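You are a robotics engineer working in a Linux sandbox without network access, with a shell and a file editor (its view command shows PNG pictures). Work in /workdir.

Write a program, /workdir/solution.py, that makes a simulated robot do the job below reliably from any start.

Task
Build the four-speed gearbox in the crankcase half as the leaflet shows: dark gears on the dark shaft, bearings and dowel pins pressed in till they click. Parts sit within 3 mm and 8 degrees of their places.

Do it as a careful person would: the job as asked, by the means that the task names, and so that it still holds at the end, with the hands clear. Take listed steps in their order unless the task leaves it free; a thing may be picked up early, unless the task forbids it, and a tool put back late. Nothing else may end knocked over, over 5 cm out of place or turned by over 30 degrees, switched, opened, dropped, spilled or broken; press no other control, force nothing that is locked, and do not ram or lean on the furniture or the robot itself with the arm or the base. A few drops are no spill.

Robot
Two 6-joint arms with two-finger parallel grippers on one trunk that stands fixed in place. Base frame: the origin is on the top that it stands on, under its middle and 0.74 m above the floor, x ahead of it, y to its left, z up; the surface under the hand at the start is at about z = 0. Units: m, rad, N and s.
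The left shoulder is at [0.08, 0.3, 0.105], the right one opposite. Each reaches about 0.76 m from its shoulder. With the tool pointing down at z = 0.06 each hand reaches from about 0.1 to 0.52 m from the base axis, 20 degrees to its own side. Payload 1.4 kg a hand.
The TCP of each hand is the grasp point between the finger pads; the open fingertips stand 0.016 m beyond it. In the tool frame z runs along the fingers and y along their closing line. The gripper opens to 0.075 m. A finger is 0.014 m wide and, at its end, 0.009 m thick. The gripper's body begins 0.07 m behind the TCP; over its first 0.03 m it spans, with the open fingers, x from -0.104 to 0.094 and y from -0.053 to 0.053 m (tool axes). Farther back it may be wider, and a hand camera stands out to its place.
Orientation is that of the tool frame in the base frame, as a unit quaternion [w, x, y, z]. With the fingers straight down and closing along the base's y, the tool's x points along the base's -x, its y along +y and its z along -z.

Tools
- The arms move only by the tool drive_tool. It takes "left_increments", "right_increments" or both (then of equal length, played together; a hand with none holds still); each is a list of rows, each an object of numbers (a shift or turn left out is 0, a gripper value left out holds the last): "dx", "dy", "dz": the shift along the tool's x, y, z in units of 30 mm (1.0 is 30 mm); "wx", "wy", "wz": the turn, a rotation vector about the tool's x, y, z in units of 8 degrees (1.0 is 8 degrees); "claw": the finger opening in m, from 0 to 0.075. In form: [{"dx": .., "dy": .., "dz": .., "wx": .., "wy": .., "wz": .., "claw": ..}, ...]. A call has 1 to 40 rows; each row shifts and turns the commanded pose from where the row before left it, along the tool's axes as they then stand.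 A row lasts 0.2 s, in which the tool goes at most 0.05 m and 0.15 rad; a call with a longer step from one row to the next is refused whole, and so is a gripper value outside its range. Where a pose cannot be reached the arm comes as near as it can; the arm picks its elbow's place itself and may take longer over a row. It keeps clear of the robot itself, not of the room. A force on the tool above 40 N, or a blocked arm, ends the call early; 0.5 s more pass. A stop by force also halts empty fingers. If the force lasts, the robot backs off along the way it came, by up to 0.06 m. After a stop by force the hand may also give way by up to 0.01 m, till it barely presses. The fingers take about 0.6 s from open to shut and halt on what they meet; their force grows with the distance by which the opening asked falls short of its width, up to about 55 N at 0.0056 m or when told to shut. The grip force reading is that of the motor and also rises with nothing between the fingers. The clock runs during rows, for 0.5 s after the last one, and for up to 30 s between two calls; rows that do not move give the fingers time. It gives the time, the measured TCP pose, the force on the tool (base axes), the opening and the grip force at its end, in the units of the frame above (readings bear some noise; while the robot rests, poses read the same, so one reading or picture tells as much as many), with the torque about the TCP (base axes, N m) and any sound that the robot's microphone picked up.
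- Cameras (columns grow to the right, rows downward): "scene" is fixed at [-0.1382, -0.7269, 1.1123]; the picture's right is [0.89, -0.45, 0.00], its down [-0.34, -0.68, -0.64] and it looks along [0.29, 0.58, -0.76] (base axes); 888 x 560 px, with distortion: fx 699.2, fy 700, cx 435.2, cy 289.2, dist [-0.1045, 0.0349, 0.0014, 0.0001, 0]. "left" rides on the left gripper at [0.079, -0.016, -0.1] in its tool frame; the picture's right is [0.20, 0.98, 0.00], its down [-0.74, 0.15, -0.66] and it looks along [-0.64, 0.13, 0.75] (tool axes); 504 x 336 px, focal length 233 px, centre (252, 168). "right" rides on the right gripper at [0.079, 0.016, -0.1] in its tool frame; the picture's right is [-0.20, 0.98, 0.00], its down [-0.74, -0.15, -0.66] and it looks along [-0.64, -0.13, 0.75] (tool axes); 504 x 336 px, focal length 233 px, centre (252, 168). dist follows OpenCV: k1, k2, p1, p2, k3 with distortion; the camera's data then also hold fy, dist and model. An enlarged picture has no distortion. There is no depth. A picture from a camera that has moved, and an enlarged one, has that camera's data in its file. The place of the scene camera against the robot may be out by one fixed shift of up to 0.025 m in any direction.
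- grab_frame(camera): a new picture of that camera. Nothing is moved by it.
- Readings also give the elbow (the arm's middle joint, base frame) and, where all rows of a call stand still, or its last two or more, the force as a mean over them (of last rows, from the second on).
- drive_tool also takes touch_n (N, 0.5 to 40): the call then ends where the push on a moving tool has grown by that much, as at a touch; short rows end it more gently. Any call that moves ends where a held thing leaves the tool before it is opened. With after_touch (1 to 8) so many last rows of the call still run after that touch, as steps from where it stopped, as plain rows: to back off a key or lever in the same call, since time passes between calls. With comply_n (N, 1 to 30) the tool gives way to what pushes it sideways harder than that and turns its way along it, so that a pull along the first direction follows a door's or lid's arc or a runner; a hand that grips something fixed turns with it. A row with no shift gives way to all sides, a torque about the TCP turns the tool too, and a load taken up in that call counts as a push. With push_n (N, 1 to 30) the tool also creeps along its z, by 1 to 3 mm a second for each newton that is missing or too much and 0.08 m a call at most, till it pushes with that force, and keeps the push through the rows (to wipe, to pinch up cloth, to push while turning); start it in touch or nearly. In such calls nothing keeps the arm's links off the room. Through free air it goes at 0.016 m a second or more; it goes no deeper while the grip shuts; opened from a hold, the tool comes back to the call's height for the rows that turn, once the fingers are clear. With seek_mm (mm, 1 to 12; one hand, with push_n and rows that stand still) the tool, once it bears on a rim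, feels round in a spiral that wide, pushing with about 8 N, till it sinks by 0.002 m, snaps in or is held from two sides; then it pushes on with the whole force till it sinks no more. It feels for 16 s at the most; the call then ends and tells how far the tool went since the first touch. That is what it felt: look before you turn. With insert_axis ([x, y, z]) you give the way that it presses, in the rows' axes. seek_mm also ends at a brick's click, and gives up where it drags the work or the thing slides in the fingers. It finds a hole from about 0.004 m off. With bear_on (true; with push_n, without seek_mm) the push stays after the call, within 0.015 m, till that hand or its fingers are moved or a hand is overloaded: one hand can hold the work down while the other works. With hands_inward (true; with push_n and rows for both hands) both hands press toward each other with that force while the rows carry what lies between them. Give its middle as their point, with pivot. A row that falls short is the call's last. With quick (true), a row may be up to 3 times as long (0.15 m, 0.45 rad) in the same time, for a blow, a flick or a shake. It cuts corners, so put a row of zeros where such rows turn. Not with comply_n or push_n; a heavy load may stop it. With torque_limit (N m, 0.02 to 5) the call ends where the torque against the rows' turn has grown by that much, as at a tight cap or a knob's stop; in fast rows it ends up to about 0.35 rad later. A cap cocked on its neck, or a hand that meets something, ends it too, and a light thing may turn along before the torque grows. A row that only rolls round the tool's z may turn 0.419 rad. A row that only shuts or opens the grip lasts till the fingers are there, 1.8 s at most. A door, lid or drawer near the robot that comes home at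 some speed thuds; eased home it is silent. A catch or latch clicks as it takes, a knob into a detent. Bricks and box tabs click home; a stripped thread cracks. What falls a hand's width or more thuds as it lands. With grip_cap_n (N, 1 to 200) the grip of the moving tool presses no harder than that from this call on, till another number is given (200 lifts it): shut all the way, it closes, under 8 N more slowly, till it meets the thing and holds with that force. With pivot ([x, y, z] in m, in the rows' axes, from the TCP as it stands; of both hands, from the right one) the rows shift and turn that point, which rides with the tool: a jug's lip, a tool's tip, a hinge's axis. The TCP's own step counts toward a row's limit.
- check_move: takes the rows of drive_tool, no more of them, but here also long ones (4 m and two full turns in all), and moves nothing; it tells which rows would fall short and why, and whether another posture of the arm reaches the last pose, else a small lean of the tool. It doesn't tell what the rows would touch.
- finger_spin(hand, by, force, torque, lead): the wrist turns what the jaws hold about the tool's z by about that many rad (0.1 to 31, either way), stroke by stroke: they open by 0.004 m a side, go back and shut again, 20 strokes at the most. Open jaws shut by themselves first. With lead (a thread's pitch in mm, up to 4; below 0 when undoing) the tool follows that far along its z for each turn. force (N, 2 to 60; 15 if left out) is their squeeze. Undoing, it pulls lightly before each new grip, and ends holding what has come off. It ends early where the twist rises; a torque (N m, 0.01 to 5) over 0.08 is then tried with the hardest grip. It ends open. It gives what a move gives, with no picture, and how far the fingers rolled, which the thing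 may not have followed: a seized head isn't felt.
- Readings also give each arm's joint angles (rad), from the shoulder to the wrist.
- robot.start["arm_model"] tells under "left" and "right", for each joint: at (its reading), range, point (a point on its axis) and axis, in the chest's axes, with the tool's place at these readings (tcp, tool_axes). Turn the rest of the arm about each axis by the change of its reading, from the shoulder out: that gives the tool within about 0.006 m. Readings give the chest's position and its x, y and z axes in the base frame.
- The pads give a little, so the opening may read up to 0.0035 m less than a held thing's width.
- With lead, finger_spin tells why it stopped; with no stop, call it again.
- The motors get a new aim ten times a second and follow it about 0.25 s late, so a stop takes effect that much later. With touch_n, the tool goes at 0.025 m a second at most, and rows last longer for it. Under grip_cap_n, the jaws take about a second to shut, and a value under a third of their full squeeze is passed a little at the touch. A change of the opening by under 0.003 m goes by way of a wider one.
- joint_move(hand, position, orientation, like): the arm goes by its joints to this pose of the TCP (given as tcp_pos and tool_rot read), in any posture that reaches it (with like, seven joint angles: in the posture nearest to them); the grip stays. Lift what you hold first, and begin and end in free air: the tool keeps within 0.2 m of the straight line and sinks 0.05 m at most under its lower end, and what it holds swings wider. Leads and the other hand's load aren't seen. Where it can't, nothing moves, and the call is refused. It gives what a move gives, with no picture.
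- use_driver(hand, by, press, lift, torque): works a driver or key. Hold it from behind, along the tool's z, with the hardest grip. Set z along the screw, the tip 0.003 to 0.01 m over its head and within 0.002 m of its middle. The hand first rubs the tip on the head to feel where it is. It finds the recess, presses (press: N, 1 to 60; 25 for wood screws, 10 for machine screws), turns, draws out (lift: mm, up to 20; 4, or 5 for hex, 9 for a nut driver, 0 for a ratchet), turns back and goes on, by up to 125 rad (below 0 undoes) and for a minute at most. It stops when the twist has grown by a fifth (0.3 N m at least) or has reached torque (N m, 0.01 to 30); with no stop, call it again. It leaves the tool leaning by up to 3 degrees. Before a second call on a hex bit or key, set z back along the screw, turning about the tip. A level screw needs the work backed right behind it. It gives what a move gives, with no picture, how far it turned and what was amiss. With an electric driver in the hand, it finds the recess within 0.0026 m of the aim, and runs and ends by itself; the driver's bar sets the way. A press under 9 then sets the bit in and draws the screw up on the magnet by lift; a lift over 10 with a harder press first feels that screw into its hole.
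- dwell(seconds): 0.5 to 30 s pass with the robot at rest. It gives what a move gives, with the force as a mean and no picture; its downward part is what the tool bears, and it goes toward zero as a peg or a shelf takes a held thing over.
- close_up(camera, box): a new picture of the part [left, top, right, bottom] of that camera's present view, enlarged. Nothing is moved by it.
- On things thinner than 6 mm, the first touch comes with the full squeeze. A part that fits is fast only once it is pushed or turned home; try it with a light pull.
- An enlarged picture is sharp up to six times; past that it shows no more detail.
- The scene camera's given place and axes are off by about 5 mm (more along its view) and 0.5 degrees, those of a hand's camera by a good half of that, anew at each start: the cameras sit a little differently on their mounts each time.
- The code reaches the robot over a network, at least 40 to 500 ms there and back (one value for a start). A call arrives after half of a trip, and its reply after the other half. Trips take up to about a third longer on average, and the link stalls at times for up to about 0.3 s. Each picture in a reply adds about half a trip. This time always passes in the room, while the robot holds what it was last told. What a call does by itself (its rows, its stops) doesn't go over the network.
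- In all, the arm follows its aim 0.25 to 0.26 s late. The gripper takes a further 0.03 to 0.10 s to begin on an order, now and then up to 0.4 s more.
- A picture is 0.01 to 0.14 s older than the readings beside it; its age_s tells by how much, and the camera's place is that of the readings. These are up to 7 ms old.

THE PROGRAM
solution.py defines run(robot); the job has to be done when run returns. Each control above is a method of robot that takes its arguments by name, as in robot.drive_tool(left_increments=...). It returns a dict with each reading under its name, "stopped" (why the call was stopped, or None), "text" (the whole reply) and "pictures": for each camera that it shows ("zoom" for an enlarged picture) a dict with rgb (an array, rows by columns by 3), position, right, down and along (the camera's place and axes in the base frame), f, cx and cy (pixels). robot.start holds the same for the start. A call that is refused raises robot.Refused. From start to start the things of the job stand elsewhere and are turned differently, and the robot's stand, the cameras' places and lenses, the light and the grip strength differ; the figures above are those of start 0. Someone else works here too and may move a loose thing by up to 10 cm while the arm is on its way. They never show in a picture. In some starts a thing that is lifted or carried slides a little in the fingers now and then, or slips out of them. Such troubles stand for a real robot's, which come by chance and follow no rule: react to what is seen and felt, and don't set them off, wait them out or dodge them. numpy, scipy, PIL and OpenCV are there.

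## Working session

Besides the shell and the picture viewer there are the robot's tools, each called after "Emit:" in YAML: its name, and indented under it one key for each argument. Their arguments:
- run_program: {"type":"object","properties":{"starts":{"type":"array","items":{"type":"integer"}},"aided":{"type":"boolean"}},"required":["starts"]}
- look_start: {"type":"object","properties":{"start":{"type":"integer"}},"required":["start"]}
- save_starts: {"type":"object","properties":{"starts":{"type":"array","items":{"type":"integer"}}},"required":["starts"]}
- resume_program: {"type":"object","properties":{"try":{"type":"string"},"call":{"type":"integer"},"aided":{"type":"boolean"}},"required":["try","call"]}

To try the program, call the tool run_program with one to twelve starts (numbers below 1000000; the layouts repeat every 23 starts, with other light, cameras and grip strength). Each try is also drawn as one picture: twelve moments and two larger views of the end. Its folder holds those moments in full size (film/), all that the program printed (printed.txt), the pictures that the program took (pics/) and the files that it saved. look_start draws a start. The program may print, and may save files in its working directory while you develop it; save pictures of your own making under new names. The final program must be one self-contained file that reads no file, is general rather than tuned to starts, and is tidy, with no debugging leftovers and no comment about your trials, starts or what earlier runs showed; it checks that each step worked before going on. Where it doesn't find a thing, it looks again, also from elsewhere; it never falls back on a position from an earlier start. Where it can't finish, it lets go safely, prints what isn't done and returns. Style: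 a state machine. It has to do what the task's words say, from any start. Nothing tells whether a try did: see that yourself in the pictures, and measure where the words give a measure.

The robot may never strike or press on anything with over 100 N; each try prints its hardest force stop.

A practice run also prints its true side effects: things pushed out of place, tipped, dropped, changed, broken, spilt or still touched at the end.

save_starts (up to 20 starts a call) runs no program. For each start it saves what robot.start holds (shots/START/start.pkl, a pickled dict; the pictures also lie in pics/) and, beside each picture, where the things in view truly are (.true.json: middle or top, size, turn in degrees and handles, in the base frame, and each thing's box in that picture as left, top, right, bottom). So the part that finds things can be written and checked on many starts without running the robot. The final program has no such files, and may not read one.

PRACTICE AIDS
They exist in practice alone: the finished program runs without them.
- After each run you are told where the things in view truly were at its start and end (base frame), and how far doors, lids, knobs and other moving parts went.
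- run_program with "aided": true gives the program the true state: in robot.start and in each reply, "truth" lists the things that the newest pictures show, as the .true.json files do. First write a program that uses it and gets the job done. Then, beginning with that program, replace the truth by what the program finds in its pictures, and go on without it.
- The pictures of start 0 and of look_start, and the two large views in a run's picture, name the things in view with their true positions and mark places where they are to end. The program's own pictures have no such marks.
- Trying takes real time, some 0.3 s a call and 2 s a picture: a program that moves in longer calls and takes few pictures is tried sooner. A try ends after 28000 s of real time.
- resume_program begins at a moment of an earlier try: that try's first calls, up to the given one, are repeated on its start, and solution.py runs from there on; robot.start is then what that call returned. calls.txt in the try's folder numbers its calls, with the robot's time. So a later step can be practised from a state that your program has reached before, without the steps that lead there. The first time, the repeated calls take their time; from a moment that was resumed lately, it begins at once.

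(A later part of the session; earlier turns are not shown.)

```bash
cd /workdir && cat src/c_vision.py src/f_planner.py
```

```text
# ---------------------------------------------------------------- fitting shapes to pictures

class View:
    """A picture, its lens, the pose of its camera and what hides things from it."""
    DIRECTIONS = 12

    def __init__(self, picture):
        left, _, right = np.linalg.svd(np.array([picture[key] for key in ("right", "down", "along")], float).T)
        self.pose = pose(picture["position"], left @ right)
        self.focal = np.array([picture["f"], picture.get("fy", picture["f"])], float)
        self.centre = np.array([picture["cx"], picture["cy"]]) - 0.5
        self.distortion = picture.get("dist")
        self.rgb = np.asarray(picture["rgb"], np.float32)
        self.size = np.array(self.rgb.shape[1::-1])
        self.blockers = []
        self.cache = {}

    @property
    def eye(self):
        return self.pose[:3, 3]

    def distort(self, plane):
        if self.distortion is None:
            return plane
        k1, k2, p1, p2, k3 = self.distortion
        x, y = np.clip(plane[..., 0], -1.3, 1.3), np.clip(plane[..., 1], -1.3, 1.3)
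        r2 = x * x + y * y
        gain = 1 + r2 * (k1 + r2 * (k2 + r2 * k3))
        return np.stack([x * gain + 2 * p1 * x * y + p2 * (r2 + 2 * x * x),
                         y * gain + p1 * (r2 + 2 * y * y) + 2 * p2 * x * y], -1)

    def project(self, points):
        local = apply(inverse(self.pose), points)
        return self.distort(local[..., :2] / np.maximum(local[..., 2:], 1e-4)) * self.focal + self.centre

    def on_plane(self, pixels, height):
        """Where the rays through these pixels meet a level plane."""
        wanted = (np.asarray(pixels, float) - self.centre) / self.focal
        plane = wanted
        for _ in range(6):
            plane = plane + wanted - self.distort(plane)
        rays = np.concatenate([plane, np.ones_like(plane[..., :1])], -1) @ self.pose[:3, :3].T
        return self.eye + rays * (height - self.eye[2]) / np.minimum(rays[..., 2:], -1e-3)

    def scale(self, point):
        """Pixels to a metre at this point."""
        return self.focal[0] / max((point - self.eye) @ self.pose[:3, 2], 0.02)

    def contains(self, pixels, border=2):
        return np.all((pixels >= border) & (pixels < self.size - border - 1), axis=-1)

    def sees(self, points):
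        clear = self.contains(self.project(points))
        for shape, frame in self.blockers:
            back = inverse(frame)
            clear &= ~shape.hides(apply(back, points), apply(back, self.eye), 0.7 * MM)
        return clear

    def gradients(self, shrink=1):
        """Colour gradients along x and y and the local brightness, as seven channels."""
        if ("gradients", shrink) not in self.cache:
            image = self.rgb
            if shrink > 1:
                image = cv2.resize(image, None, fx=1 / shrink, fy=1 / shrink, interpolation=cv2.INTER_AREA)
            image = cv2.GaussianBlur(image, (0, 0), 0.8)
            grey = image.mean(2, keepdims=True)
            image = grey + 2 * (image - grey)
            level = cv2.GaussianBlur(grey, (0, 0), 2.5) + 40
            self.cache["gradients", shrink] = (cv2.Sobel(image, -1, 1, 0, scale=1 / 8),
                                               cv2.Sobel(image, -1, 0, 1, scale=1 / 8), level)
        return self.cache["gradients", shrink]

    def edge_maps(self, shrink):
        """For each direction, how surely an edge with that normal runs by each pixel."""
        if ("maps", shrink) not in self.cache:
            gx, gy, level = self.gradients(shrink)
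            xx, xy, yy = (gx * gx).mean(2), (gx * gy).mean(2), (gy * gy).mean(2)
            size = np.sqrt(xx + yy)
            normal = 0.5 * np.arctan2(2 * xy, xx - yy)
            strength = edge_strength(size / level) * np.clip(size / (cv2.dilate(size, np.ones((3, 3))) + 1e-6), 0, 1) ** 3
            maps = []
            for k in range(self.DIRECTIONS):
                match = strength * np.maximum(np.cos(2 * (normal - k * np.pi / self.DIRECTIONS)), 0) ** 3
                maps.append(cv2.GaussianBlur(cv2.dilate(match.astype(np.float32), np.ones((2, 2))), (0, 0), 0.6))
            self.cache["maps", shrink] = np.array(maps)
        return self.cache["maps", shrink]

    def tinted(self, points, tint):
        """For rows of points, how far the colour at each lies within a tint's ranges."""
        if tint not in self.cache:
            red, green, blue = np.moveaxis(np.log(cv2.GaussianBlur(self.rgb, (0, 0), 0.7) + 12), -1, 0)
            a, b = red - green, blue - green
            self.cache[tint] = ((a > tint[0]) & (a < tint[1]) & (b > tint[2]) & (b < tint[3])).astype(np.float32)
        return sample(self.cache[tint], self.project(points))


def edge_strength(contrast):
    return contrast ** 2 / (contrast ** 2 + 0.018 ** 2)


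def sample(image, pixels):
    pixels = pixels.astype(np.float32)
    return cv2.remap(image, pixels[..., 0], pixels[..., 1], cv2.INTER_LINEAR, borderMode=cv2.BORDER_REPLICATE)


def visible_edges(view, shape, frame):
    """The points and directions of the shape's edges that the view shows, in the shape's frame."""
    points, tangents = shape.edges(apply(inverse(frame), view.eye))
    keep = view.sees(apply(frame, points))
    return points[keep], tangents[keep]


def image_edges(view, frame, points, tangents):
    pixels = view.project(apply(frame, points))
    along = unit(view.project(apply(frame, points + 0.1 * MM * tangents)) - pixels)
    return pixels, np.stack([-along[:, 1], along[:, 0]], 1)


def nearest_edges(view, pixels, normals, reach):
    """Across each outline point, the offset to the likeliest edge and that edge's strength."""
    gx, gy, level = view.gradients()
    steps = np.arange(-np.ceil(2 * reach) - 2, np.ceil(2 * reach) + 3)
    line = pixels[:, None] + steps[None, :, None] * normals[:, None]
    gx, gy, nx, ny = sample(gx, line), sample(gy, line), normals[:, 0, None, None], normals[:, 1, None, None]
    across = np.sqrt(((gx * nx + gy * ny) ** 2).mean(2))
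    along = np.sqrt(((gy * nx - gx * ny) ** 2).mean(2))
    before, middle, after = across[:, :-2], across[:, 1:-1], across[:, 2:]
    contrast = middle / sample(level, line)[:, 1:-1]
    strength = edge_strength(contrast) * (middle ** 2 / (middle ** 2 + along[:, 1:-1] ** 2 + 1e-9)) ** 3
    strength *= (middle >= before) & (middle > after)
    offset = steps[1:-1] + np.clip(0.5 * (before - after) / np.minimum(before + after - 2 * middle, -1e-6), -0.5, 0.5)
    best = np.argmax(strength * contrast ** 0.3 * np.exp(-0.5 * (offset / reach) ** 2), axis=1)
    rows = np.arange(len(pixels))
    return offset[rows, best], strength[rows, best]


@dataclass
class Fit:
    """A shape's pose, the share of its visible outline found there, and how well the pose is fixed."""
    frame: np.ndarray
    quality: float = 0.0
    count: int = 0
    information: np.ndarray = None


def refine(views, shape, frame, spread, reach, prior=None):
    """Moves a shape until its outline lies on the pictures' edges; spread is the prior's uncertainty."""
    prior = frame if prior is None else prior
    stiffness = np.diag(1 / np.asarray(spread, float) ** 2)
    result = Fit(frame)
    for number, width in enumerate(np.r_[np.geomspace(max(reach, 1.2), 1.2, 6), 1.2, 1.2]):
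        if number % 3 == 0:
            outlines = [(view, *visible_edges(view, shape, frame)) for view in views]
            outlines = [outline for outline in outlines if len(outline[1]) >= 8]
            if not outlines:
                return result
        slopes, offsets, strengths = [], [], []
        for view, points, tangents in outlines:
            pixels, normals = image_edges(view, frame, points, tangents)
            offset, strength = nearest_edges(view, pixels, normals, width)
            world = apply(frame, points)
            shift = np.stack([((view.project(world + 1e-5 * axis) - pixels) * normals).sum(1) / 1e-5
                              for axis in frame[:3, :3].T], 1)
            slopes.append(np.hstack([shift, np.cross(points, shift)]))
            offsets.append(offset)
            strengths.append(strength * view.contains(pixels))
        slope, offset, strength = np.vstack(slopes), np.concatenate(offsets), np.concatenate(strengths)
        step, pull = np.zeros(6), stiffness @ twist_between(frame, prior)
        for _ in range(3):
            weight = strength / (1 + ((offset - slope @ step) / width) ** 2) ** 2 / width ** 2
            information = slope.T @ (weight[:, None] * slope) * min(1.0, 80 / len(offset))
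            push = slope.T @ (weight * offset) * min(1.0, 80 / len(offset))
            step = np.linalg.solve(information + stiffness, push + pull)
        frame = nudged(frame, step)
        quality = np.mean(strength * np.exp(-0.5 * ((offset - slope @ step) / 1.2) ** 2))
        result = Fit(frame, float(quality), len(offset), information)
    return result


def slide(view, shape, frame, radius, count, level=False):
    """Slides the outline over the picture by up to radius (m), across the view or level; the best scores and frames."""
    points, tangents = visible_edges(view, shape, frame)
    if len(points) < 12:
        return []
    middle = apply(frame, shape.middle)
    scale = view.scale(middle)
    shrink = int(np.clip(round(scale * shape.grain), 1, 4))
    every = max(1, len(points) // 150)
    pixels, normals = image_edges(view, frame, points[::every], tangents[::every])
    maps = view.edge_maps(shrink)
    span = int(np.ceil(radius * scale / shrink))
    bins = np.rint(np.arctan2(normals[:, 1], normals[:, 0]) / np.pi * view.DIRECTIONS).astype(int) % view.DIRECTIONS
    total = np.zeros((2 * span + 1, 2 * span + 1), np.float32)
    for (x, y), k in zip(((pixels + 0.5) / shrink + 0.5).astype(int).tolist(), bins.tolist()):
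        x0, y0 = max(x - span, 0), max(y - span, 0)
        patch = maps[k, y0:y + span + 1, x0:x + span + 1]
        x0, y0 = x0 - x + span, y0 - y + span
        total[y0:y0 + patch.shape[0], x0:x0 + patch.shape[1]] += patch
    rows, columns = np.nonzero(total >= cv2.dilate(total, np.ones((5, 5))))
    hits = []
    for index in np.argsort(-total[rows, columns])[:count]:
        shift = np.array([columns[index] - span, rows[index] - span]) * shrink
        move = view.on_plane(view.project(middle) + shift, middle[2]) - middle if level \
            else view.pose[:3, :2] @ shift / scale
        hits.append((total[rows[index], columns[index]] / len(pixels), pose(move) @ frame))
    return hits


def variants(view, shape, frame, angle, share):
    """The frame, also tipped toward the camera and spun by an angle, and nearer or farther by a share."""
    middle, steps = apply(frame, shape.middle), (0, -1, 1)
    return [pose(middle + (middle - view.eye) * share * far, rotation(view.pose[:3, 0] * angle * tip))
            @ pose(-middle) @ frame @ about(2, angle * spin) for far in steps for tip in steps for spin in steps]


def locate(view, shape, frame, spread, radius, tries=3, level=False, starts=None):
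    """Finds a shape within radius (m) of a frame or of other starts, whichever way its teeth stand."""
    spins = np.arange(4) * np.pi / 2 / shape.teeth if shape.teeth else [0.0]
    hits = [hit for start in starts or [frame] for spin in spins
            for hit in slide(view, shape, start @ about(2, spin), radius, tries, level)]
    hits.sort(key=lambda hit: -hit[0])
    reach = 2.0 * np.clip(round(view.scale(apply(frame, shape.middle)) * shape.grain), 1, 4)
    fits = [refine([view], shape, start, spread, reach, frame @ about(2, twist_between(frame, start)[5]))
            for _, start in hits[:tries]]
    best = max(fits, key=lambda fit: fit.quality, default=Fit(frame))
    if best.quality > 0.35 and not level:
        prior = frame @ about(2, twist_between(frame, best.frame)[5])
        best = max(best, refine([view], shape, best.frame, spread, 1.5 * reach, prior), key=lambda fit: fit.quality)
    return best
# ---------------------------------------------------------------- room to move

def column(frame, top, radius=0.0, half=(0.0, 0.0), slope=0.0):
    """An obstacle that rises from the bench: a rounded box in plan, whose top may slope along its x."""
    return [*frame[:2, 3], np.arctan2(frame[1, 0], frame[0, 0]), *half, radius, top, slope]


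def gaps(columns, balls):
    """How far each ball (x, y, z, radius) is beside and above each column."""
    x, y, yaw, half_u, half_v, radius, top, slope = columns.T.astype(np.float32)
    balls = balls.astype(np.float32)[..., None]
    dx, dy = balls[..., 0, :] - x, balls[..., 1, :] - y
    u, v = dx * np.cos(yaw) + dy * np.sin(yaw), dy * np.cos(yaw) - dx * np.sin(yaw)
    beside = np.hypot(np.maximum(np.abs(u) - half_u, 0), np.maximum(np.abs(v) - half_v, 0)) - radius
    above = balls[..., 2, :] - top - slope * np.clip(u, -half_u, half_u)
    return beside - balls[..., 3, :], above - balls[..., 3, :]


def clearances(columns, beside, above):
    """The distance from each column to the nearest ball."""
    above = above / np.hypot(1, columns[:, 7]).astype(np.float32)
    return np.where(above > 0, np.hypot(np.maximum(beside, 0), above), np.maximum(beside, above)).min(-2)


def hand_balls(side, opening):
    """Balls that cover the fingers, the gripper's body and its camera, in the tool frame."""
    half, balls = opening / 2 / MM, []
    heights, backs, thicknesses = np.array(Fingers.SECTIONS[::-1]).T
    for z in (TIP / MM, 9, 2, -5, -12, -20, -28, -36, -45, -53):
        back, thick = np.interp(z, heights, backs) - 1, max(np.interp(z, heights, thicknesses), 7)
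        balls += [(x, sign * (half + y), z, 0) for x in np.linspace(back, 5, int((5 - back) / 11) + 2)
                  for y in (0, thick) for sign in (-1, 1)]
    wide = max(49, half + 21)
    balls += [(x, y, -66, 5) for x in np.linspace(-99, 5, 11) for y in np.linspace(-wide, wide, 11)]
    balls += [(x, y, -85, 10) for x in (-94, -47, 0) for y in (-43, 0, 43)]
    balls += [(-44, 0, z, 32) for z in (-110, -140)] + [(-44, 0, -175, 45), (79, -16 * side, -111, 17)]
    balls += [(x, -x * side / 5, -117, 6) for x in (0, 15, 30, 45, 58)]
    return np.array(balls) * MM


def part_balls(shape, frame):
    balls = []
    for radius, low, high in shape.drums:
        if high - low > 3 * radius:
            balls += [(0, 0, z, radius) for z in np.linspace(low + radius, high - radius, 6)]
        else:
            balls += [(*point, 0) for z in (low, high) for point in circle(radius, z, np.inf)[0]]
    return moved_balls(frame, np.array(balls))


def moved_balls(frames, balls):
    centres = apply(frames, balls[:, :3])
    return np.concatenate([centres, np.broadcast_to(balls[:, 3:], centres[..., :1].shape)], -1)


class Bench:
    """What is known to be on the bench."""
    CARD_WIDTH, CARD_DEPTH, CARD_HEIGHT = 0.43, 0.19, 0.27

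    def __init__(self, arms):
        self.arms, self.case, self.card, self.holder = arms, None, None, None
        self.loose, self.built = [], []

    def columns(self, without=None):
        columns = [column(np.eye(4), 0, 5.0), column(np.eye(4), 1.0, 0.06)]
        for arm in self.arms:
            columns += [column(arm.foot, 0.15, 0.045), column(arm.foot, 0.004, half=(0.036, 0.1))]
        if self.case is None:
            return np.array(columns)
        x, y, half_x, half_y, top = np.array(Case.BOARD) * MM
        columns.append(column(self.case @ pose([x, y, 0]), top, half=(half_x, half_y)))
        for start, end in zip(CASE.outline * MM, np.roll(CASE.outline, 1, 0) * MM):
            wall = self.case @ pose([*(start + end) / 2, 0]) @ about(2, np.arctan2(*(end - start)[::-1]))
            columns.append(column(wall, Case.RIM * MM, 3 * MM, (np.linalg.norm(end - start) / 2, 0)))
        for hole, (_, _, top, _, radius) in Case.HOLES.items():
            columns.append(column(self.case @ CASE.spot(hole, 0), top * MM, radius * MM))
        half = np.array([self.CARD_DEPTH, self.CARD_WIDTH]) / 2
        columns.append(column(self.card @ pose([half[0], 0, 0]), self.CARD_HEIGHT / 2, 3 * MM, half,
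                              self.CARD_HEIGHT / self.CARD_DEPTH))
        columns.append(column(self.card @ pose([self.CARD_DEPTH + 0.2, 0, 0]), 2.0, half=(0.2, 2.0)))
        if self.holder is not None:
            columns.append(column(self.holder, 0.015, 2 * MM, (0.11, 0.045)))
        for part in self.loose + self.built:
            if part is not without:
                for radius, low, high in part.shape.drums:
                    ends = apply(part.frame, [low * UP, high * UP])
                    run = ends[1] - ends[0]
                    columns.append(column(pose(ends.mean(0)) @ about(2, np.arctan2(run[1], run[0])),
                                          ends[:, 2].max() + radius * np.sin(lean(part.frame)), radius,
                                          (np.hypot(*run[:2]) / 2, 0)))
        return np.array(columns)

    def fixed_blockers(self):
        card = Convex([(x / MM, y / MM, z / MM) for y in (-0.19, 0.19) for x, z in (
            (0.01, 0), (self.CARD_DEPTH, 0), (self.CARD_DEPTH, self.CARD_HEIGHT))])
        return [(CASE, self.case), (card, self.card)] + [(part.shape, part.frame) for part in self.built]

    def blockers(self, without=None):
        return [(CASE, self.case)] + [(part.shape, part.frame) for part in self.loose + self.built if part is not without]


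def near(columns, points, distance):
    beside, _ = gaps(columns, np.c_[points, np.zeros(len(points))])
    return columns[beside.min(0) < distance]


TILTS = np.array([-15, -10, -5, 0, 5, 10, 15, 20, 25, 30, 34, 38, 42]) * DEG
SPINS = np.arange(-180, 180, 12) * DEG
PICK_PLAY, RELEASE_PLAY, MARGIN = 7 * MM, 4 * MM, 2.2 * MM


def standing_holds(kind):
    """The poses in the tool frame of a part that is gripped standing, with the tool tilted by each of TILTS."""
    holds = []
    for tilt in TILTS:
        across = (-0.5 + 6 * np.sin(tilt)) * MM
        corner = max((TIP_BACK - across) * np.sin(tilt), (TIP_FRONT - across) * np.sin(tilt))
        holds.append(inverse(pose((kind.grip + corner) * UP) @ about(1, -tilt) @ DOWN @ pose([-across, 0, -TIP])))
    return np.array(holds)


def pressing_holds(kind):
    """The same for a part that the lowest edge of the fingertips touches in the middle of its top."""
    edges = np.interp(TILTS, [-4 * DEG, 4 * DEG], [TIP_BACK, TIP_FRONT])
    return np.array([inverse(pose(kind.shape.height * UP) @ about(1, -tilt) @ DOWN @ pose([-edge, 0, -TIP]))
                     for tilt, edge in zip(TILTS, edges)])


@dataclass
class Rating:
    """For each hold and each of SPINS: the cost of bringing the part there, and how far above it the hand must stop."""
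    cost: np.ndarray
    short: np.ndarray


def rate(arm, bench, goal, holds, opening, rise, sights, without=None, allowed=0.0):
    """Rates the ways of holding a part at goal; the hand must be free to rise, and should see the sights."""
    frames = goal @ about(2, SPINS) @ inverse(holds)[:, None]
    joints = arm.joints_for(frames)
    room = np.minimum(joint_room(joints), joint_room(arm.joints_for(raised(frames, rise))))
    cost, short = np.full(room.shape, np.inf), np.zeros(room.shape)
    columns = near(bench.columns(without), goal[None, :3, 3], 0.17)
    balls, blockers = hand_balls(arm.side, opening), bench.blockers(without)
    blockers = [(shape, inverse(frame)) for shape, frame in blockers if np.linalg.norm(frame[:2, 3] - goal[:2, 3]) < 0.15]
    for index in zip(*np.nonzero(room > 0.03)):
        beside, above = gaps(columns, moved_balls(frames[index], balls))
        short[index] = max(0.0, np.where(beside < MARGIN, MARGIN - above, 0).max())
        if short[index] > allowed:
            continue
        crowding = np.exp(-clearances(columns, beside, above + short[index]) / (6 * MM)).sum()
        eye = apply(raised(frames[index], rise) @ arm.mount, np.zeros(3))
        hidden = np.any([shape.hides(apply(back, sights), apply(back, eye), -MM) for shape, back in blockers]
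                        + [np.zeros(len(sights), bool)], 0).mean()
        twisted = (joints[index][5] / 2.5) ** 2 + (joints[index][4] - np.pi / 2) ** 2
        cost[index] = 3 * crowding + short[index] / (8 * MM) + 2 * hidden + twisted + 2 * np.exp(-room[index] / 0.06)
    return Rating(cost, short)


def aloft(arm, frame, height, radius):
    """The joints for a frame brought up to a height and in to a radius, pitched outward as far as that needs."""
    outward = (frame[:3, 3] - shoulder(arm.side)) * [1, 1, 0]
    place = frame[:3, 3] - unit(outward) * max(np.linalg.norm(outward) - radius, 0) + max(height - frame[2, 3], 0) * UP
    frames = np.array([pose(place, rotation(np.cross(unit(outward), UP) * pitch) @ frame[:3, :3])
                       for pitch in np.arange(0, 80, 4) * DEG])
    joints = arm.joints_for(frames)
    return joints[np.argmax(np.minimum(joint_room(joints), 0.04))]


def paced(arm, corners):
    """Postures along a chain of corners, one for each row, starting and ending slowly."""
    fine = np.vstack([np.linspace(start, end, 30) for start, end in zip(corners, corners[1:])])
    frames = links(arm.side, fine)[-1]
    shifts = np.linalg.norm(np.diff(frames[:, :3, 3], axis=0), axis=1)
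    turns = np.linalg.norm(np.diff(frames[:, :3, :3], axis=0), axis=(1, 2)) / np.sqrt(2)
    rows = np.r_[0, np.cumsum(np.maximum(shifts / 0.036, turns / 0.115) + 1e-9)]
    count = int(rows[-1]) + 3
    pace = np.minimum(np.minimum(np.arange(count), np.arange(count)[::-1]) + 1, 3.0)
    stations = np.cumsum(pace) / pace.sum() * rows[-1]
    return np.stack([np.interp(stations, rows, angles) for angles in fine.T], 1)


def route(arm, bench, goal, balls):
    """A path to the goal posture that goes up, across above all loose things and down again."""
    start, end, columns = arm.tool, arm.calibration.tool(goal), bench.columns()
    hang = max(frame[2, 3] - apply(frame, balls[:, :3])[:, 2].min() for frame in (start, end))
    short_hop = bool(np.linalg.norm(start[:2, 3] - end[:2, 3]) < 0.05)
    best, best_slack = None, -np.inf
    for height in [0.0] * short_hop + [0.135 + hang, 0.165 + hang, 0.2 + hang]:
        for radius in (1.0, 0.33):
            corners = [arm.joints, aloft(arm, start, height, 1.0), aloft(arm, start, height, radius),
                       aloft(arm, end, height, radius), aloft(arm, end, height, 1.0), goal]
            if np.isnan(corners).any():
                continue
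            path = paced(arm, corners)
            stations = np.vstack([arm.joints, (np.vstack([arm.joints, path[:-1]]) + path) / 2, path])
            frames = arm.calibration.tool(stations)
            nearby = near(columns, frames[:, :3, 3], 0.17)
            clear = np.array([clearances(nearby, *gaps(nearby, moved_balls(frame, balls))).min() for frame in frames])
            wanted = np.minimum.reduce([np.full(len(clear), 0.025)] + [
                clear[index] - 3 * MM + 0.15 * np.linalg.norm(frames[:, :3, 3] - frames[index, :3, 3], axis=1)
                for index in (0, -1)])
            slack = (clear - wanted).min()
            if slack >= 0:
                return path
            if slack > best_slack:
                best, best_slack = path, slack
    if best is None:
        raise Interrupted("no way there")
    return best


def vantage(arm, point, height):
    """A posture from which the hand camera overlooks the bench round a point."""
    outward = (point - shoulder(arm.side)) * [1, 1, 0]
    place = shoulder(arm.side) * [1, 1, 0] + unit(outward) * np.clip(np.linalg.norm(outward) - 0.13, 0.15, 0.4)
    return aloft(arm, pose(place) @ about(2, np.arctan2(outward[1], outward[0])) @ DOWN, height, 1.0)
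```

```bash
cd /workdir && cat src/g_search.py src/h_job.py
```

```text
# ---------------------------------------------------------------- finding parts

GRID = 4 * MM
LEAST_EVIDENCE = {name: 12 if name == "dowel pin" else 35 for name in KINDS}
ON_BENCH = np.array([3 * MM, 3 * MM, 4 * MM, 0.6 * DEG, 0.6 * DEG, 1])


def tint_scores(view, kind, feet):
    """For parts standing at these places: is the kind's tint at its marks, and not beside its outline?"""
    away = unit((feet - view.eye) * [1, 1, 0])[:, None]
    aside = np.cross(away, UP)
    shape, tall = kind.shape, kind.shape.height > 30 * MM
    beside = [(side * (radius + 5 * MM), 0, height) for radius, low, high in (shape.drums[:3] if tall else shape.drums[-1:])
              for height in np.arange(high - 2 * MM, low, -25 * MM) for side in (-1, 1)]
    beside += [(0, (shape.drums[0][0] if tall else shape.radius) + 6 * MM, shape.height), (0, -shape.radius - 6 * MM, 0)]
    beside = np.array(beside)
    outside = feet[:, None] + beside[:, :1] * aside + beside[:, 1:2] * away + beside[:, 2:] * UP
    inside = view.tinted(feet[:, None] + kind.marks, TINTS[kind.tint]).mean(1)
    return inside * (1 - view.tinted(outside, TINTS[kind.tint]).mean(1))


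def weigh(view, name, fit):
    """The evidence that a fit gives for a kind of part: outline explained, given that the tint agrees."""
    kind = KINDS[name]
    whole = len(kind.shape.edges(apply(inverse(fit.frame), view.eye))[0])
    marks = apply(fit.frame, kind.marks)
    marks = marks[view.sees(marks)]
    if fit.count < 0.55 * whole or not len(marks) or view.tinted(marks[None], TINTS[kind.tint]).mean() < 0.25:
        return 0.0
    return max(fit.quality - 0.45, 0) * fit.count * kind.shape.spacing / MM


def brightness(view, kind, frame):
    return float(np.median(sample(view.rgb, view.project(apply(frame, kind.marks))[None])))


def detect(view, region, names):
    """The standing parts of these kinds that a view shows within a region (a grid of places on the bench)."""
    parts = []
    shown = view.contains(view.project(region + 0.02 * UP), -10)
    for name in names:
        kind = KINDS[name]
        feet = region + (HOLDER_FOOT if name in IN_HOLDER else 0) * UP
        scores = np.zeros(region.shape[:2], np.float32)
        if shown.any():
            scores[shown] = np.concatenate([tint_scores(view, kind, chunk) for chunk in np.array_split(feet[shown], 4)])
        scores = 0.5 * scores + 0.5 * cv2.blur(scores, (3, 3))
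        peaks = (scores >= cv2.dilate(scores, np.ones((7, 7)))) & (scores > 0.2)
        feet = feet[peaks][np.argsort(-scores[peaks])]
        for foot in feet[view.sees(feet + kind.shape.height * 0.8 * UP)][:8]:
            fit = locate(view, kind.shape, pose(foot), ON_BENCH, 8 * MM, 2, level=True)
            parts.append(Part(name, fit.frame, weigh(view, name, fit), brightness(view, kind, fit.frame)))
    return [part for part in parts if part.evidence > 0]


def distinct(parts):
    """Of parts that claim the same place, the one with the most evidence."""
    kept = []
    for part in sorted(parts, key=lambda part: -part.evidence):
        if all(np.linalg.norm(part.place - other.place) > part.shape.radius + other.shape.radius for other in kept):
            kept.append(part)
    return kept


def paired(shafts):
    """The two shafts that stand side by side in their holder, the darker one as the main shaft."""
    pairs = [(a, b) for a in shafts for b in shafts
             if a.brightness < b.brightness and abs(np.linalg.norm(a.place - b.place) - HOLDER_PITCH) < 7 * MM]
    pair = max(pairs, key=lambda pair: pair[0].evidence * pair[1].evidence, default=())
    return [Part(name, shaft.frame, shaft.evidence, shaft.brightness) for name, shaft in zip(IN_HOLDER, pair)]


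def grid(low, high):
    """Places on the bench between two corners."""
    return np.stack(np.meshgrid(np.arange(low[0], high[0], GRID), np.arange(low[1], high[1], GRID), [0.0]), -1)[:, :, 0]


def box(frame, radius, height):
    return apply(frame, [(x, y, z) for x in (-radius, radius) for y in (-radius, radius) for z in (0, height)])


def beam(start, end, radius):
    length = np.linalg.norm(end - start) / MM
    return Turned([(0, length), (radius, length), (radius, 0)], spacing=1e3), pose(start, swing(UP, unit(end - start)))


class Lookout:
    """The scene camera. The bench frame is its frame, levelled by the case."""
    CASE_SPREAD = [0.02, 0.02, 0.02, 1 * DEG, 1 * DEG, 0.1]

    def __init__(self, robot, arms, bench):
        self.robot, self.arms, self.bench = robot, arms, bench
        self.whole = View(robot.start["pictures"]["scene"])

    def look(self, points=None):
        view = take_picture(self.robot, "scene", self.whole, points)
        view.pose = self.whole.pose
        view.blockers = [beam(np.zeros(3), UP, 30)]
        for arm in self.arms:
            frames = links(arm.side, arm.joints)
            chain = [shoulder(arm.side) * [1, 1, 0]] + [frame[:3, 3] for frame in frames]
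            view.blockers += [beam(start, end, 48) for start, end in zip(chain, chain[1:])]
        return view

    def find_case(self):
        """Finds the case and levels the camera by it; tells whether it was seen."""
        view = self.look()
        anchors = [pose([x, y, 0]) @ about(2, yaw * DEG) for x in (0.28, 0.44) for y in np.arange(-0.56, 0.5, 0.16)
                   for yaw in range(-24, 25, 6)]
        anchors = [frame for frame in anchors if view.contains(view.project(frame[:3, 3]))]
        hits = sorted((hit for frame in anchors for hit in slide(view, CASE, frame, 0.09, 2, level=True)),
                      key=lambda hit: -hit[0])
        fits = [refine([view], CASE, frame, self.CASE_SPREAD, 2) for _, frame in hits[:10]]
        if not fits:
            return False
        frame = max(fits, key=lambda fit: (fit.quality - 0.45) * fit.count).frame
        fit = refine([self.look(box(frame @ pose(CASE.middle), 0.1, 0))], CASE, frame, self.CASE_SPREAD, 6)
        if fit.quality < 0.55 or fit.count < 300:
            return False
        self.bench.case = upright(raised(fit.frame, -fit.frame[2, 3]))
        self.whole.pose = self.bench.case @ inverse(fit.frame) @ self.whole.pose
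        return True

    def find_card(self):
        """Finds the foot of the leaflet's card: the first long edge on the bench behind the case."""
        behind, beside = np.arange(0.115, 0.27, 2 * MM), np.arange(-0.34, 0.34, 5 * MM)
        places = np.stack(np.meshgrid(behind, beside, [0.0], indexing="ij"), -1)[:, :, 0] + self.bench.case[:3, 3]
        view = self.look()
        colours = np.log(sample(view.rgb, view.project(places)) + 12)
        steps = np.linalg.norm(colours[4:] - colours[:-4], axis=-1)
        strength = np.median(steps[:, np.abs(beside) < 0.19], axis=1)
        row = np.argmax(strength > 0.5 * strength.max())
        row += np.argmax(strength[row:row + 5])
        along = np.where(view.sees(places[row + 2]), np.minimum(steps[row], strength[row]), 0.6 * strength[row])
        middle = np.argmax(np.convolve(along, np.ones(int(0.39 / (5 * MM))), "same") * (np.abs(beside) < 0.08))
        self.bench.card = pose(places[row + 2, middle])

    def tiles(self):
        """Enlarged views that cover the bench round the case, each with its middle."""
        for middle in (np.array([x, self.bench.case[1, 3] + y, 0]) for x in (0.22, 0.52) for y in (-0.32, 0, 0.32)):
            if self.whole.contains(self.whole.project(box(pose(middle), 0.1, 0))).any():
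                view = self.look(box(pose(middle), 0.165, 0.03))
                view.blockers += self.bench.fixed_blockers()
                yield view, middle
# ---------------------------------------------------------------- choosing how to handle a part

LOOK_RISE = 22 * MM


@dataclass
class Plan:
    """Which arm takes which part, how it holds it, and how it is turned where it is picked and put."""
    arm: Arm
    part: Part
    hold: np.ndarray
    pick_spin: float
    goal: np.ndarray
    short: float
    cost: float
    relay: bool = False


def pick_rise(kind):
    return kind.shape.height - kind.grip + LOOK_RISE


def level_frame(frame):
    return pose(frame[:3, 3])


def rate_pick(arm, bench, part, holds):
    kind = part.kind
    sights = apply(part.frame, circle(kind.shape.drums[0][0], kind.shape.height, np.inf)[0])
    return rate(arm, bench, level_frame(part.frame), holds, min(kind.width + 2 * PICK_PLAY, WIDEST), pick_rise(kind),
                sights, part, 1.5 * MM)


def rate_step(arm, bench, step, holds):
    sights = apply(bench.case @ CASE.spot(step.hole, step.entry), circle(8 * MM, 0, np.inf)[0])
    allowed = 0.03 if step.threaded else 9 * MM if step.pressed else 2 * MM
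    return rate(arm, bench, bench.case @ step.spot, holds, KINDS[step.kind].width + 2 * RELEASE_PLAY,
                step.depth + LOOK_RISE, sights, allowed=allowed)


def combine(arm, part, holds, pick, goal, put):
    """The cheapest plan that picks and puts with one and the same hold."""
    costs = pick.cost.min(1) + put.cost.min(1) + ((TILTS - 8 * DEG) / (18 * DEG)) ** 2
    hold = np.argmin(costs)
    spin = np.argmin(put.cost[hold])
    return Plan(arm, part, holds[hold], SPINS[np.argmin(pick.cost[hold])], goal @ about(2, SPINS[spin]),
                put.short[hold, spin], costs[hold])


def free_places(bench, part, count):
    """Free places on the bench for a part, between the arms and near the case."""
    case, columns = bench.case[:3, 3], bench.columns(part)[1:]
    places = grid((0.16, case[1] - 0.35), (0.44, case[1] + 0.35))[::4, ::4].reshape(-1, 3)
    room = gaps(columns, np.c_[places, np.full(len(places), part.shape.radius)])[0].min(1)
    reach = np.max([np.linalg.norm(places - arm.foot[:3, 3], axis=1) for arm in bench.arms], 0)
    costs, chosen = reach + np.exp(-room / 0.02), []
    for _ in range(count):
        chosen.append(places[np.argmin(costs)])
        costs = np.where(np.linalg.norm(places - chosen[-1], axis=1) < 0.05, np.inf, costs)
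    return chosen


def plan_step(bench, step, parts, current):
    """The best way to bring one of these parts to its place, if need be by way of a free place on the bench."""
    holds = standing_holds(KINDS[step.kind])
    puts = {arm: rate_step(arm, bench, step, holds) for arm in bench.arms}
    picks = {(arm, part): rate_pick(arm, bench, part, holds) for arm in bench.arms for part in parts}

    def direct(arm, part, pick):
        return combine(arm, part, holds, pick, bench.case @ step.spot, puts[arm])
    plans = [direct(arm, part, pick) for (arm, part), pick in picks.items()]
    if min(plan.cost for plan in plans) > 9:
        for part in parts:
            for place in free_places(bench, part, 3):
                moved = Part(part.name, pose(place))
                bench.loose.remove(part)
                stops = {arm: rate_pick(arm, bench, moved, holds) for arm in bench.arms}
                bench.loose.append(part)
                onward = min(direct(arm, moved, stop).cost for arm, stop in stops.items())
                for arm, stop in stops.items():
                    plan = combine(arm, part, holds, picks[arm, part], moved.frame, stop)
                    plan.cost, plan.relay = 0.6 * plan.cost + onward + 3, True
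                    plans.append(plan)
    return min(plans, key=lambda plan: plan.cost + 0.5 * (plan.arm is not current))


# ---------------------------------------------------------------- the job

class State(Enum):
    SURVEY = auto()
    CHOOSE = auto()
    SEARCH = auto()
    APPROACH = auto()
    GRASP = auto()
    CARRY = auto()
    INSERT = auto()
    RELEASE = auto()
    PRESS = auto()
    CHECK = auto()
    SET_DOWN = auto()
    RECOVER = auto()
    RETIRE = auto()
    DONE = auto()


class Job:
    """The state machine: each state is a method that returns the next state."""
    SWINGS = [-1.7, -0.6, 0.4]
    PART_SPREAD = [6 * MM, 6 * MM, 6 * MM, 2 * DEG, 2 * DEG, 1]
    CASE_SPREAD = [0.02, 0.02, 0.02, 4 * DEG, 4 * DEG, 6 * DEG]

    def __init__(self, robot):
        self.robot = robot
        self.arms = [Arm(robot, "left"), Arm(robot, "right")]
        self.bench = Bench(self.arms)
        self.lookout = Lookout(robot, self.arms, self.bench)
        self.steps = leaflet_steps()
        self.arm = self.plan = self.held = self.clue = self.unseen = None
        self.tries = 0

    def run(self):
        state = State.SURVEY
        while state is not State.DONE:
            try:
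                state = getattr(self, state.name.lower())()
            except (Interrupted, self.robot.Refused):
                state = State.RECOVER if state not in (State.RECOVER, State.RETIRE) else State.DONE
        for step in self.steps:
            print(f"Not done: {step.kind} ({step.hole}).")

    @property
    def step(self):
        return self.steps[0]

    # ---- moves

    def travel(self, arm, joints, opening=None):
        balls = hand_balls(arm.side, max(arm.opening, opening or 0))
        if self.held is not None and arm is self.arm:
            balls = np.vstack([balls, part_balls(self.plan.part.shape, self.held)])
        arm.follow(route(arm, self.bench, joints, balls), opening, rest=2)

    def park(self, inward=-0.6):
        """Folds both arms up high, swung inward by an angle."""
        for arm in self.arms:
            joints = np.array([inward, -0.3, 1.1, 1.5, np.pi / 2, 0])
            if np.abs(arm.joints - joints).max() > 0.1:
                self.travel(arm, joints)
        self.arm = None

    def use(self, arm):
        """Makes this the working arm; on its first use it takes its bearings from the case."""
        if arm is not self.arm:
            if self.arm is not None:
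                self.park()
            self.arm = arm
        if arm.calibration.learnt_at is None:
            self.travel(arm, vantage(arm, apply(self.bench.case, CASE.middle), 0.18))
            arm.find_fingers()
            self.sight_case(0.05)
            self.sight_case()

    # ---- looks

    def hand_view(self, points, without=None):
        view = self.arm.look(points)
        view.blockers += self.bench.blockers(without)
        if self.held is not None and without is not self.plan.part:
            view.blockers.append((self.plan.part.shape, self.arm.tool @ self.held))
        return view

    def sight_case(self, radius=0.012):
        """Corrects the working arm's calibration by a look at the case; tells whether it was seen."""
        case = self.bench.case
        view = self.hand_view(box(case @ pose(CASE.middle), 0.08 + radius, 0))
        view.blockers = [blocker for blocker in view.blockers if blocker[0] is not CASE]
        fit = locate(view, CASE, case, self.CASE_SPREAD, radius)
        if fit.quality < 0.7:
            fit = locate(view, CASE, case, self.CASE_SPREAD, radius, 6, starts=variants(view, CASE, case, 4 * DEG, 0.05))
        if fit.quality < 0.56 or fit.count < 100:
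            return False
        self.arm.learn([view], fit, case, [0.2 * MM] * 3 + [0.1 * DEG] * 3)
        return True

    def sight_loose(self, part, radius, first):
        """Looks at a standing part and corrects its place and the calibration; tells whether it was seen."""
        view = self.hand_view(box(part.frame, part.shape.radius + radius, part.shape.height), part)
        fit = locate(view, part.shape, upright(part.frame), self.PART_SPREAD, radius)
        if fit.quality < 0.5 or fit.count < 25:
            return False
        foot = HOLDER_FOOT if part.name in IN_HOLDER and part.frame[2, 3] > HOLDER_FOOT / 2 else 0
        expected = pose([*part.frame[:2, 3], foot], upright(fit.frame)[:3, :3])
        unmoved = first and np.linalg.norm((fit.frame - part.frame)[:2, 3]) < 0.015
        sway = 2 * DEG if foot else 0.4 * DEG
        self.arm.learn([view], fit, expected, [3 * MM if unmoved else 1] * 2 + [0.5 * MM, sway, sway, 10])
        grip = apply(fit.frame, part.kind.grip * UP)
        part.frame = pose([*grip[:2], foot], upright(fit.frame)[:3, :3])
        return True

    def sight_held(self, radius, points=()):
        """Measures how the part sits in the fingers; gives the view, or None if the part is not seen there."""
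        part, tool = self.plan.part, self.arm.tool
        view = self.hand_view([*box(tool @ self.held, part.shape.radius + radius, part.shape.height), *points], part)
        tool = self.arm.tool
        fit = locate(view, part.shape, tool @ self.held, [3 * MM] * 3 + [4 * DEG] * 2 + [1], radius)
        if fit.quality < 0.5 or fit.count < 25:
            return None
        self.held = inverse(tool) @ fit.frame
        self.plan.hold = pose(self.held[:3, 3], swing(self.plan.hold[:3, 2], self.held[:3, 2]) @ self.plan.hold[:3, :3])
        view.blockers.append((part.shape, fit.frame))
        return view

    def shaft(self, hole):
        return next(part for part in self.bench.built if part.name == hole + " shaft")

    def sight_shaft(self, view, shaft):
        """Measures how a built-in shaft leans."""
        blockers = view.blockers
        view.blockers = [blocker for blocker in blockers if blocker[1] is not shaft.frame]
        foot = shaft.frame[:3, 3]
        spread, fits = [0.3 * MM, 0.3 * MM, 0.7 * MM, 3 * DEG, 3 * DEG, 1], []
        for _, frame in slide(view, shaft.shape, shaft.frame, 6 * MM, 3):
            top = apply(frame, shaft.shape.height * UP)
            start = pose(foot, swing(shaft.frame[:3, 2], unit(top - foot)) @ shaft.frame[:3, :3])
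            fits.append(refine([view], shaft.shape, start, spread, 4, shaft.frame))
        view.blockers = blockers
        fit = max(fits, key=lambda fit: fit.quality, default=Fit(shaft.frame))
        if fit.quality > 0.5 and fit.count >= 25:
            shaft.frame = pose(foot, swing(fit.frame[:3, 2], unit(apply(fit.frame, shaft.shape.height * UP) - foot))
                               @ fit.frame[:3, :3])

    # ---- finding things

    def missing(self):
        wanted = [step.kind for step in self.steps]
        found = [part.name for part in self.bench.loose]
        return [name for name in KINDS if found.count(name) < wanted.count(name)]

    def take_stock(self, found):
        """Adds finds to the loose parts, keeping as many of each kind as are still wanted."""
        bench, wanted = self.bench, [step.kind for step in self.steps]
        if bench.holder is None:
            pair = paired([part for part in found if part.name in IN_HOLDER])
            found = [part for part in found if part.name not in IN_HOLDER] + pair
            if pair:
                along = unit(pair[1].place - pair[0].place)
                bench.holder = pose([*pair[0].place, 0]) @ about(2, np.arctan2(*along[::-1])) @ pose([0.082, -0.012, 0])
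        parts = distinct(bench.loose + [part for part in found if part.evidence > LEAST_EVIDENCE[part.name]])
        bench.loose = [part for name in KINDS for part in [p for p in parts if p.name == name][:wanted.count(name)]]

    def hand_tiles(self, middles):
        """Views from the nearer hand over these places, each with its middle."""
        for middle in middles:
            self.use(min(self.arms, key=lambda arm: np.linalg.norm(middle - arm.foot[:3, 3]) - 0.12 * (arm is self.arm)))
            near_case = np.linalg.norm(middle - self.bench.case[:3, 3]) < 0.25
            self.travel(self.arm, vantage(self.arm, middle, 0.18 if near_case else 0.15), WIDEST)
            view = self.arm.look(box(pose(middle), 0.11, 0.05))
            view.blockers += self.bench.fixed_blockers()
            yield view, middle

    def rounds(self):
        """Ever wider rounds of views: where a part was lost, from the scene camera, and from the hands."""
        if self.clue is not None:
            yield self.hand_tiles([self.clue])
        for inward in self.SWINGS[:2]:
            self.park(inward)
            yield self.lookout.tiles()
        middles = [np.array([x, self.bench.case[1, 3] + y, 0]) for x in (0.17, 0.35, 0.53)
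                   for y in (-0.36, -0.18, 0, 0.18, 0.36)]
        while middles:
            gains = [np.sum(np.linalg.norm(self.unseen - middle, axis=1) < 0.11) for middle in middles]
            yield self.hand_tiles([middles.pop(int(np.argmax(gains)))])

    def survey(self):
        for arm in self.arms:
            arm.follow(paced(arm, [arm.joints, aloft(arm, arm.tool, 0.15, 1.0)]))
        for inward in self.SWINGS:
            self.park(inward)
            if self.lookout.find_case():
                self.lookout.find_card()
                return State.SEARCH
        return State.RETIRE

    def search(self):
        case = self.bench.case[:3, 3]
        places = grid((0.1, case[1] - 0.45), (0.62, case[1] + 0.42))[::5, ::5].reshape(-1, 3)
        columns = self.bench.columns()[1:]
        self.unseen = places[gaps(columns, np.c_[places, np.zeros(len(places))])[0].min(1) > 0.01]
        for views in self.rounds():
            found = []
            for view, middle in views:
                found += detect(view, grid(middle - 0.18, middle + 0.18), self.missing())
                self.unseen = self.unseen[~(view.sees(self.unseen) & view.sees(self.unseen + 0.02 * UP))]
            self.take_stock(found)
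            if not self.missing():
                break
        self.clue = None
        return State.RETIRE if self.step.kind in self.missing() and not self.candidates() else State.CHOOSE

    def candidates(self):
        return [part for part in self.bench.loose if part.name == self.step.kind]

    # ---- one part

    def choose(self):
        if not self.steps or self.tries > 5:
            return State.RETIRE
        parts = self.candidates()
        if not parts:
            return State.SEARCH
        self.tries += 1
        self.plan = plan_step(self.bench, self.step, parts, self.arm)
        if not np.isfinite(self.plan.cost):
            return State.RETIRE
        self.use(self.plan.arm)
        return State.APPROACH

    def pick_frame(self):
        plan = self.plan
        return level_frame(plan.part.frame) @ about(2, plan.pick_spin) @ inverse(plan.hold)

    def approach(self):
        arm, part = self.arm, self.plan.part
        opening = min(part.kind.width + 2 * PICK_PLAY, WIDEST)
        self.travel(arm, arm.joints_for(raised(self.pick_frame(), pick_rise(part.kind))), opening)
        expected = part.place
        if not self.sight_loose(part, 0.025, True):
            self.bench.loose.remove(part)
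            self.clue = np.array([*expected, 0])
            return State.SEARCH
        return State.GRASP if np.linalg.norm(part.place - expected) < 0.015 else State.CHOOSE

    def grasp(self):
        arm, part = self.arm, self.plan.part
        arm.settle(raised(self.pick_frame(), pick_rise(part.kind) - 0.014), (2 * MM, 4 * MM))
        arm.line(raised(self.pick_frame(), 2 * MM), stride=0.007, rest=1)
        if not self.sight_loose(part, 8 * MM, False):
            raise Interrupted("the part is not between the fingers")
        arm.settle(self.pick_frame(), (1.2 * MM, 0.8 * MM))
        arm.grip(0)
        if abs(arm.opening - part.kind.width) > 5 * MM:
            raise Interrupted("the grip is not the part's width")
        self.held = inverse(arm.tool) @ part.frame
        self.bench.loose.remove(part)
        arm.line(raised(arm.tool, LOOK_RISE), stride=0.006, rest=1)
        if self.sight_held(6 * MM) is None:
            raise Interrupted("the part is not seen in the fingers")
        return State.SET_DOWN if self.plan.relay else State.CARRY

    def tool_at(self, height, centre=None):
        """The tool frame that has the held part this high above its goal, and over another centre if one is given."""
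        frame = raised(self.plan.goal, height)
        if centre is not None:
            frame[:2, 3] = centre[:2]
        return frame @ inverse(self.plan.hold)

    def mouth(self):
        """The middle of the hole's rim or of the shaft's end."""
        if self.step.threaded:
            shaft = self.shaft(self.step.hole)
            return apply(shaft.frame, shaft.shape.height * UP)
        return apply(self.plan.goal, self.step.depth * UP)

    def carry(self):
        arm, step, part = self.arm, self.step, self.plan.part
        frame = self.tool_at(step.depth + LOOK_RISE)
        away = unit((self.mouth() - apply(frame @ arm.mount, np.zeros(3))) * [1, 1, 0])
        frames = np.array([pose(away * share * max(part.shape.radius - 8 * MM, 0) * step.threaded) @ frame
                           for share in (1, 0.5, 0)])
        joints = arm.joints_for(frames)
        self.travel(arm, joints[np.argmax(np.minimum(joint_room(joints), 0.02))])
        if not self.sight_case():
            raise Interrupted("the case is not seen")
        view = self.sight_held(8 * MM, box(pose(self.mouth()), 0.012, -0.02))
        if view is None:
            raise Interrupted("the part is not seen in the fingers")
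        if step.threaded:
            self.sight_shaft(view, self.shaft(step.hole))
        return State.INSERT

    def height(self):
        """How far the held part's foot is above its goal."""
        return (self.arm.tool @ self.plan.hold)[2, 3] - self.plan.goal[2, 3]

    def insert(self):
        arm, step, plan = self.arm, self.step, self.plan
        foot, mouth, arm.clicked = plan.hold[:3, 3], self.mouth(), False
        arm.line(self.tool_at(step.depth + LOOK_RISE - 5 * MM, mouth))
        arm.settle(self.tool_at(step.depth + 3.5 * MM, mouth), (0.6 * MM, 1.5 * MM), foot)
        arm.line(self.tool_at(step.depth - 7 * MM, mouth), stride=2 * MM, rest=1, free=False)
        if self.height() > step.depth - 2.5 * MM:
            arm.line(self.tool_at(step.depth + LOOK_RISE, mouth), stride=5 * MM)
            self.tries += 1
            return State.CARRY if self.tries < 6 else State.RECOVER
        if step.threaded:
            arm.line(self.tool_at(step.depth - 0.014), stride=4 * MM, free=False)
        if not step.pressed:
            arm.line(self.tool_at(plan.short - 2 * MM * (plan.short < MM)), stride=5 * MM, rest=1, free=False)
        elif plan.short < 2 * MM:
            arm.press()
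        return State.RELEASE

    def let_go(self, rise):
        arm, part = self.arm, self.plan.part
        part.frame, self.held = arm.tool @ self.held, None
        arm.ease()
        arm.grip(arm.opening + 2 * RELEASE_PLAY + 2 * MM)
        arm.line(raised(arm.tool, rise), stride=0.008, rest=1)

    def release(self):
        step, plan = self.step, self.plan
        self.let_go(max(step.depth - self.height(), 0) + pick_rise(plan.part.kind) - 8 * MM)
        plan.part.frame = pose(plan.goal[:3, 3], upright(plan.part.frame)[:3, :3])
        self.bench.built.append(plan.part)
        return State.PRESS if step.pressed and not self.arm.clicked else State.CHECK

    def press(self):
        step, part, bench = self.step, self.plan.part, self.bench
        holds, opening = pressing_holds(part.kind), 0.012 if part.shape.radius > 0.01 else 0.0
        goal = bench.case @ step.spot
        sights = apply(goal, [part.shape.height * UP])
        ratings = [rate(arm, bench, goal, holds, opening, step.depth + LOOK_RISE, sights, part, 3 * MM) for arm in self.arms]
        costs = np.array([rating.cost + (TILTS[:, None] / (12 * DEG)) ** 2 + 3 * (arm is not self.arm)
                          for arm, rating in zip(self.arms, ratings)])
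        which, hold, spin = np.unravel_index(np.argmin(costs), costs.shape)
        arm, frame = self.arms[which], goal @ about(2, SPINS[spin]) @ inverse(holds[hold])
        self.use(arm)
        self.travel(arm, arm.joints_for(raised(frame, step.depth + 0.012)), opening)
        self.sight_case()
        arm.settle(raised(frame, step.depth), (1 * MM, 2 * MM))
        arm.line(frame, stride=3 * MM, free=False)
        arm.clicked = False
        arm.press()
        arm.line(raised(frame, 0.015))
        arm.line(raised(frame, 0.035), opening=part.kind.width + 0.012, rest=2)
        return State.CHECK

    def check(self):
        step, part = self.step, self.plan.part
        self.sight_case()
        view = self.hand_view(box(part.frame, part.shape.radius + 8 * MM, part.shape.height + step.depth * step.threaded), part)
        fit = locate(view, part.shape, part.frame, [2 * MM, 2 * MM, 6 * MM, 3 * DEG, 3 * DEG, 1], 8 * MM)
        self.last_fit = fit
        if part.name in IN_HOLDER and fit.quality > 0.5:
            self.sight_shaft(view, part)
        self.steps.pop(0)
        self.tries = 0
        return State.CHOOSE

    def set_down(self):
        arm, plan = self.arm, self.plan
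        self.travel(arm, arm.joints_for(self.tool_at(LOOK_RISE)))
        if self.sight_held(8 * MM) is None:
            raise Interrupted("the part is not seen in the fingers")
        arm.line(self.tool_at(4 * MM), stride=6 * MM)
        arm.line(self.tool_at(-3 * MM), stride=2 * MM, rest=1, free=False)
        self.let_go(pick_rise(plan.part.kind))
        plan.part.frame = upright(raised(plan.part.frame, -plan.part.frame[2, 3]))
        self.bench.loose.append(plan.part)
        return State.CHOOSE

    def recover(self):
        return State.RETIRE

    def retire(self):
        self.park()
        return State.DONE


def run(robot):
    Job(robot).run()
```

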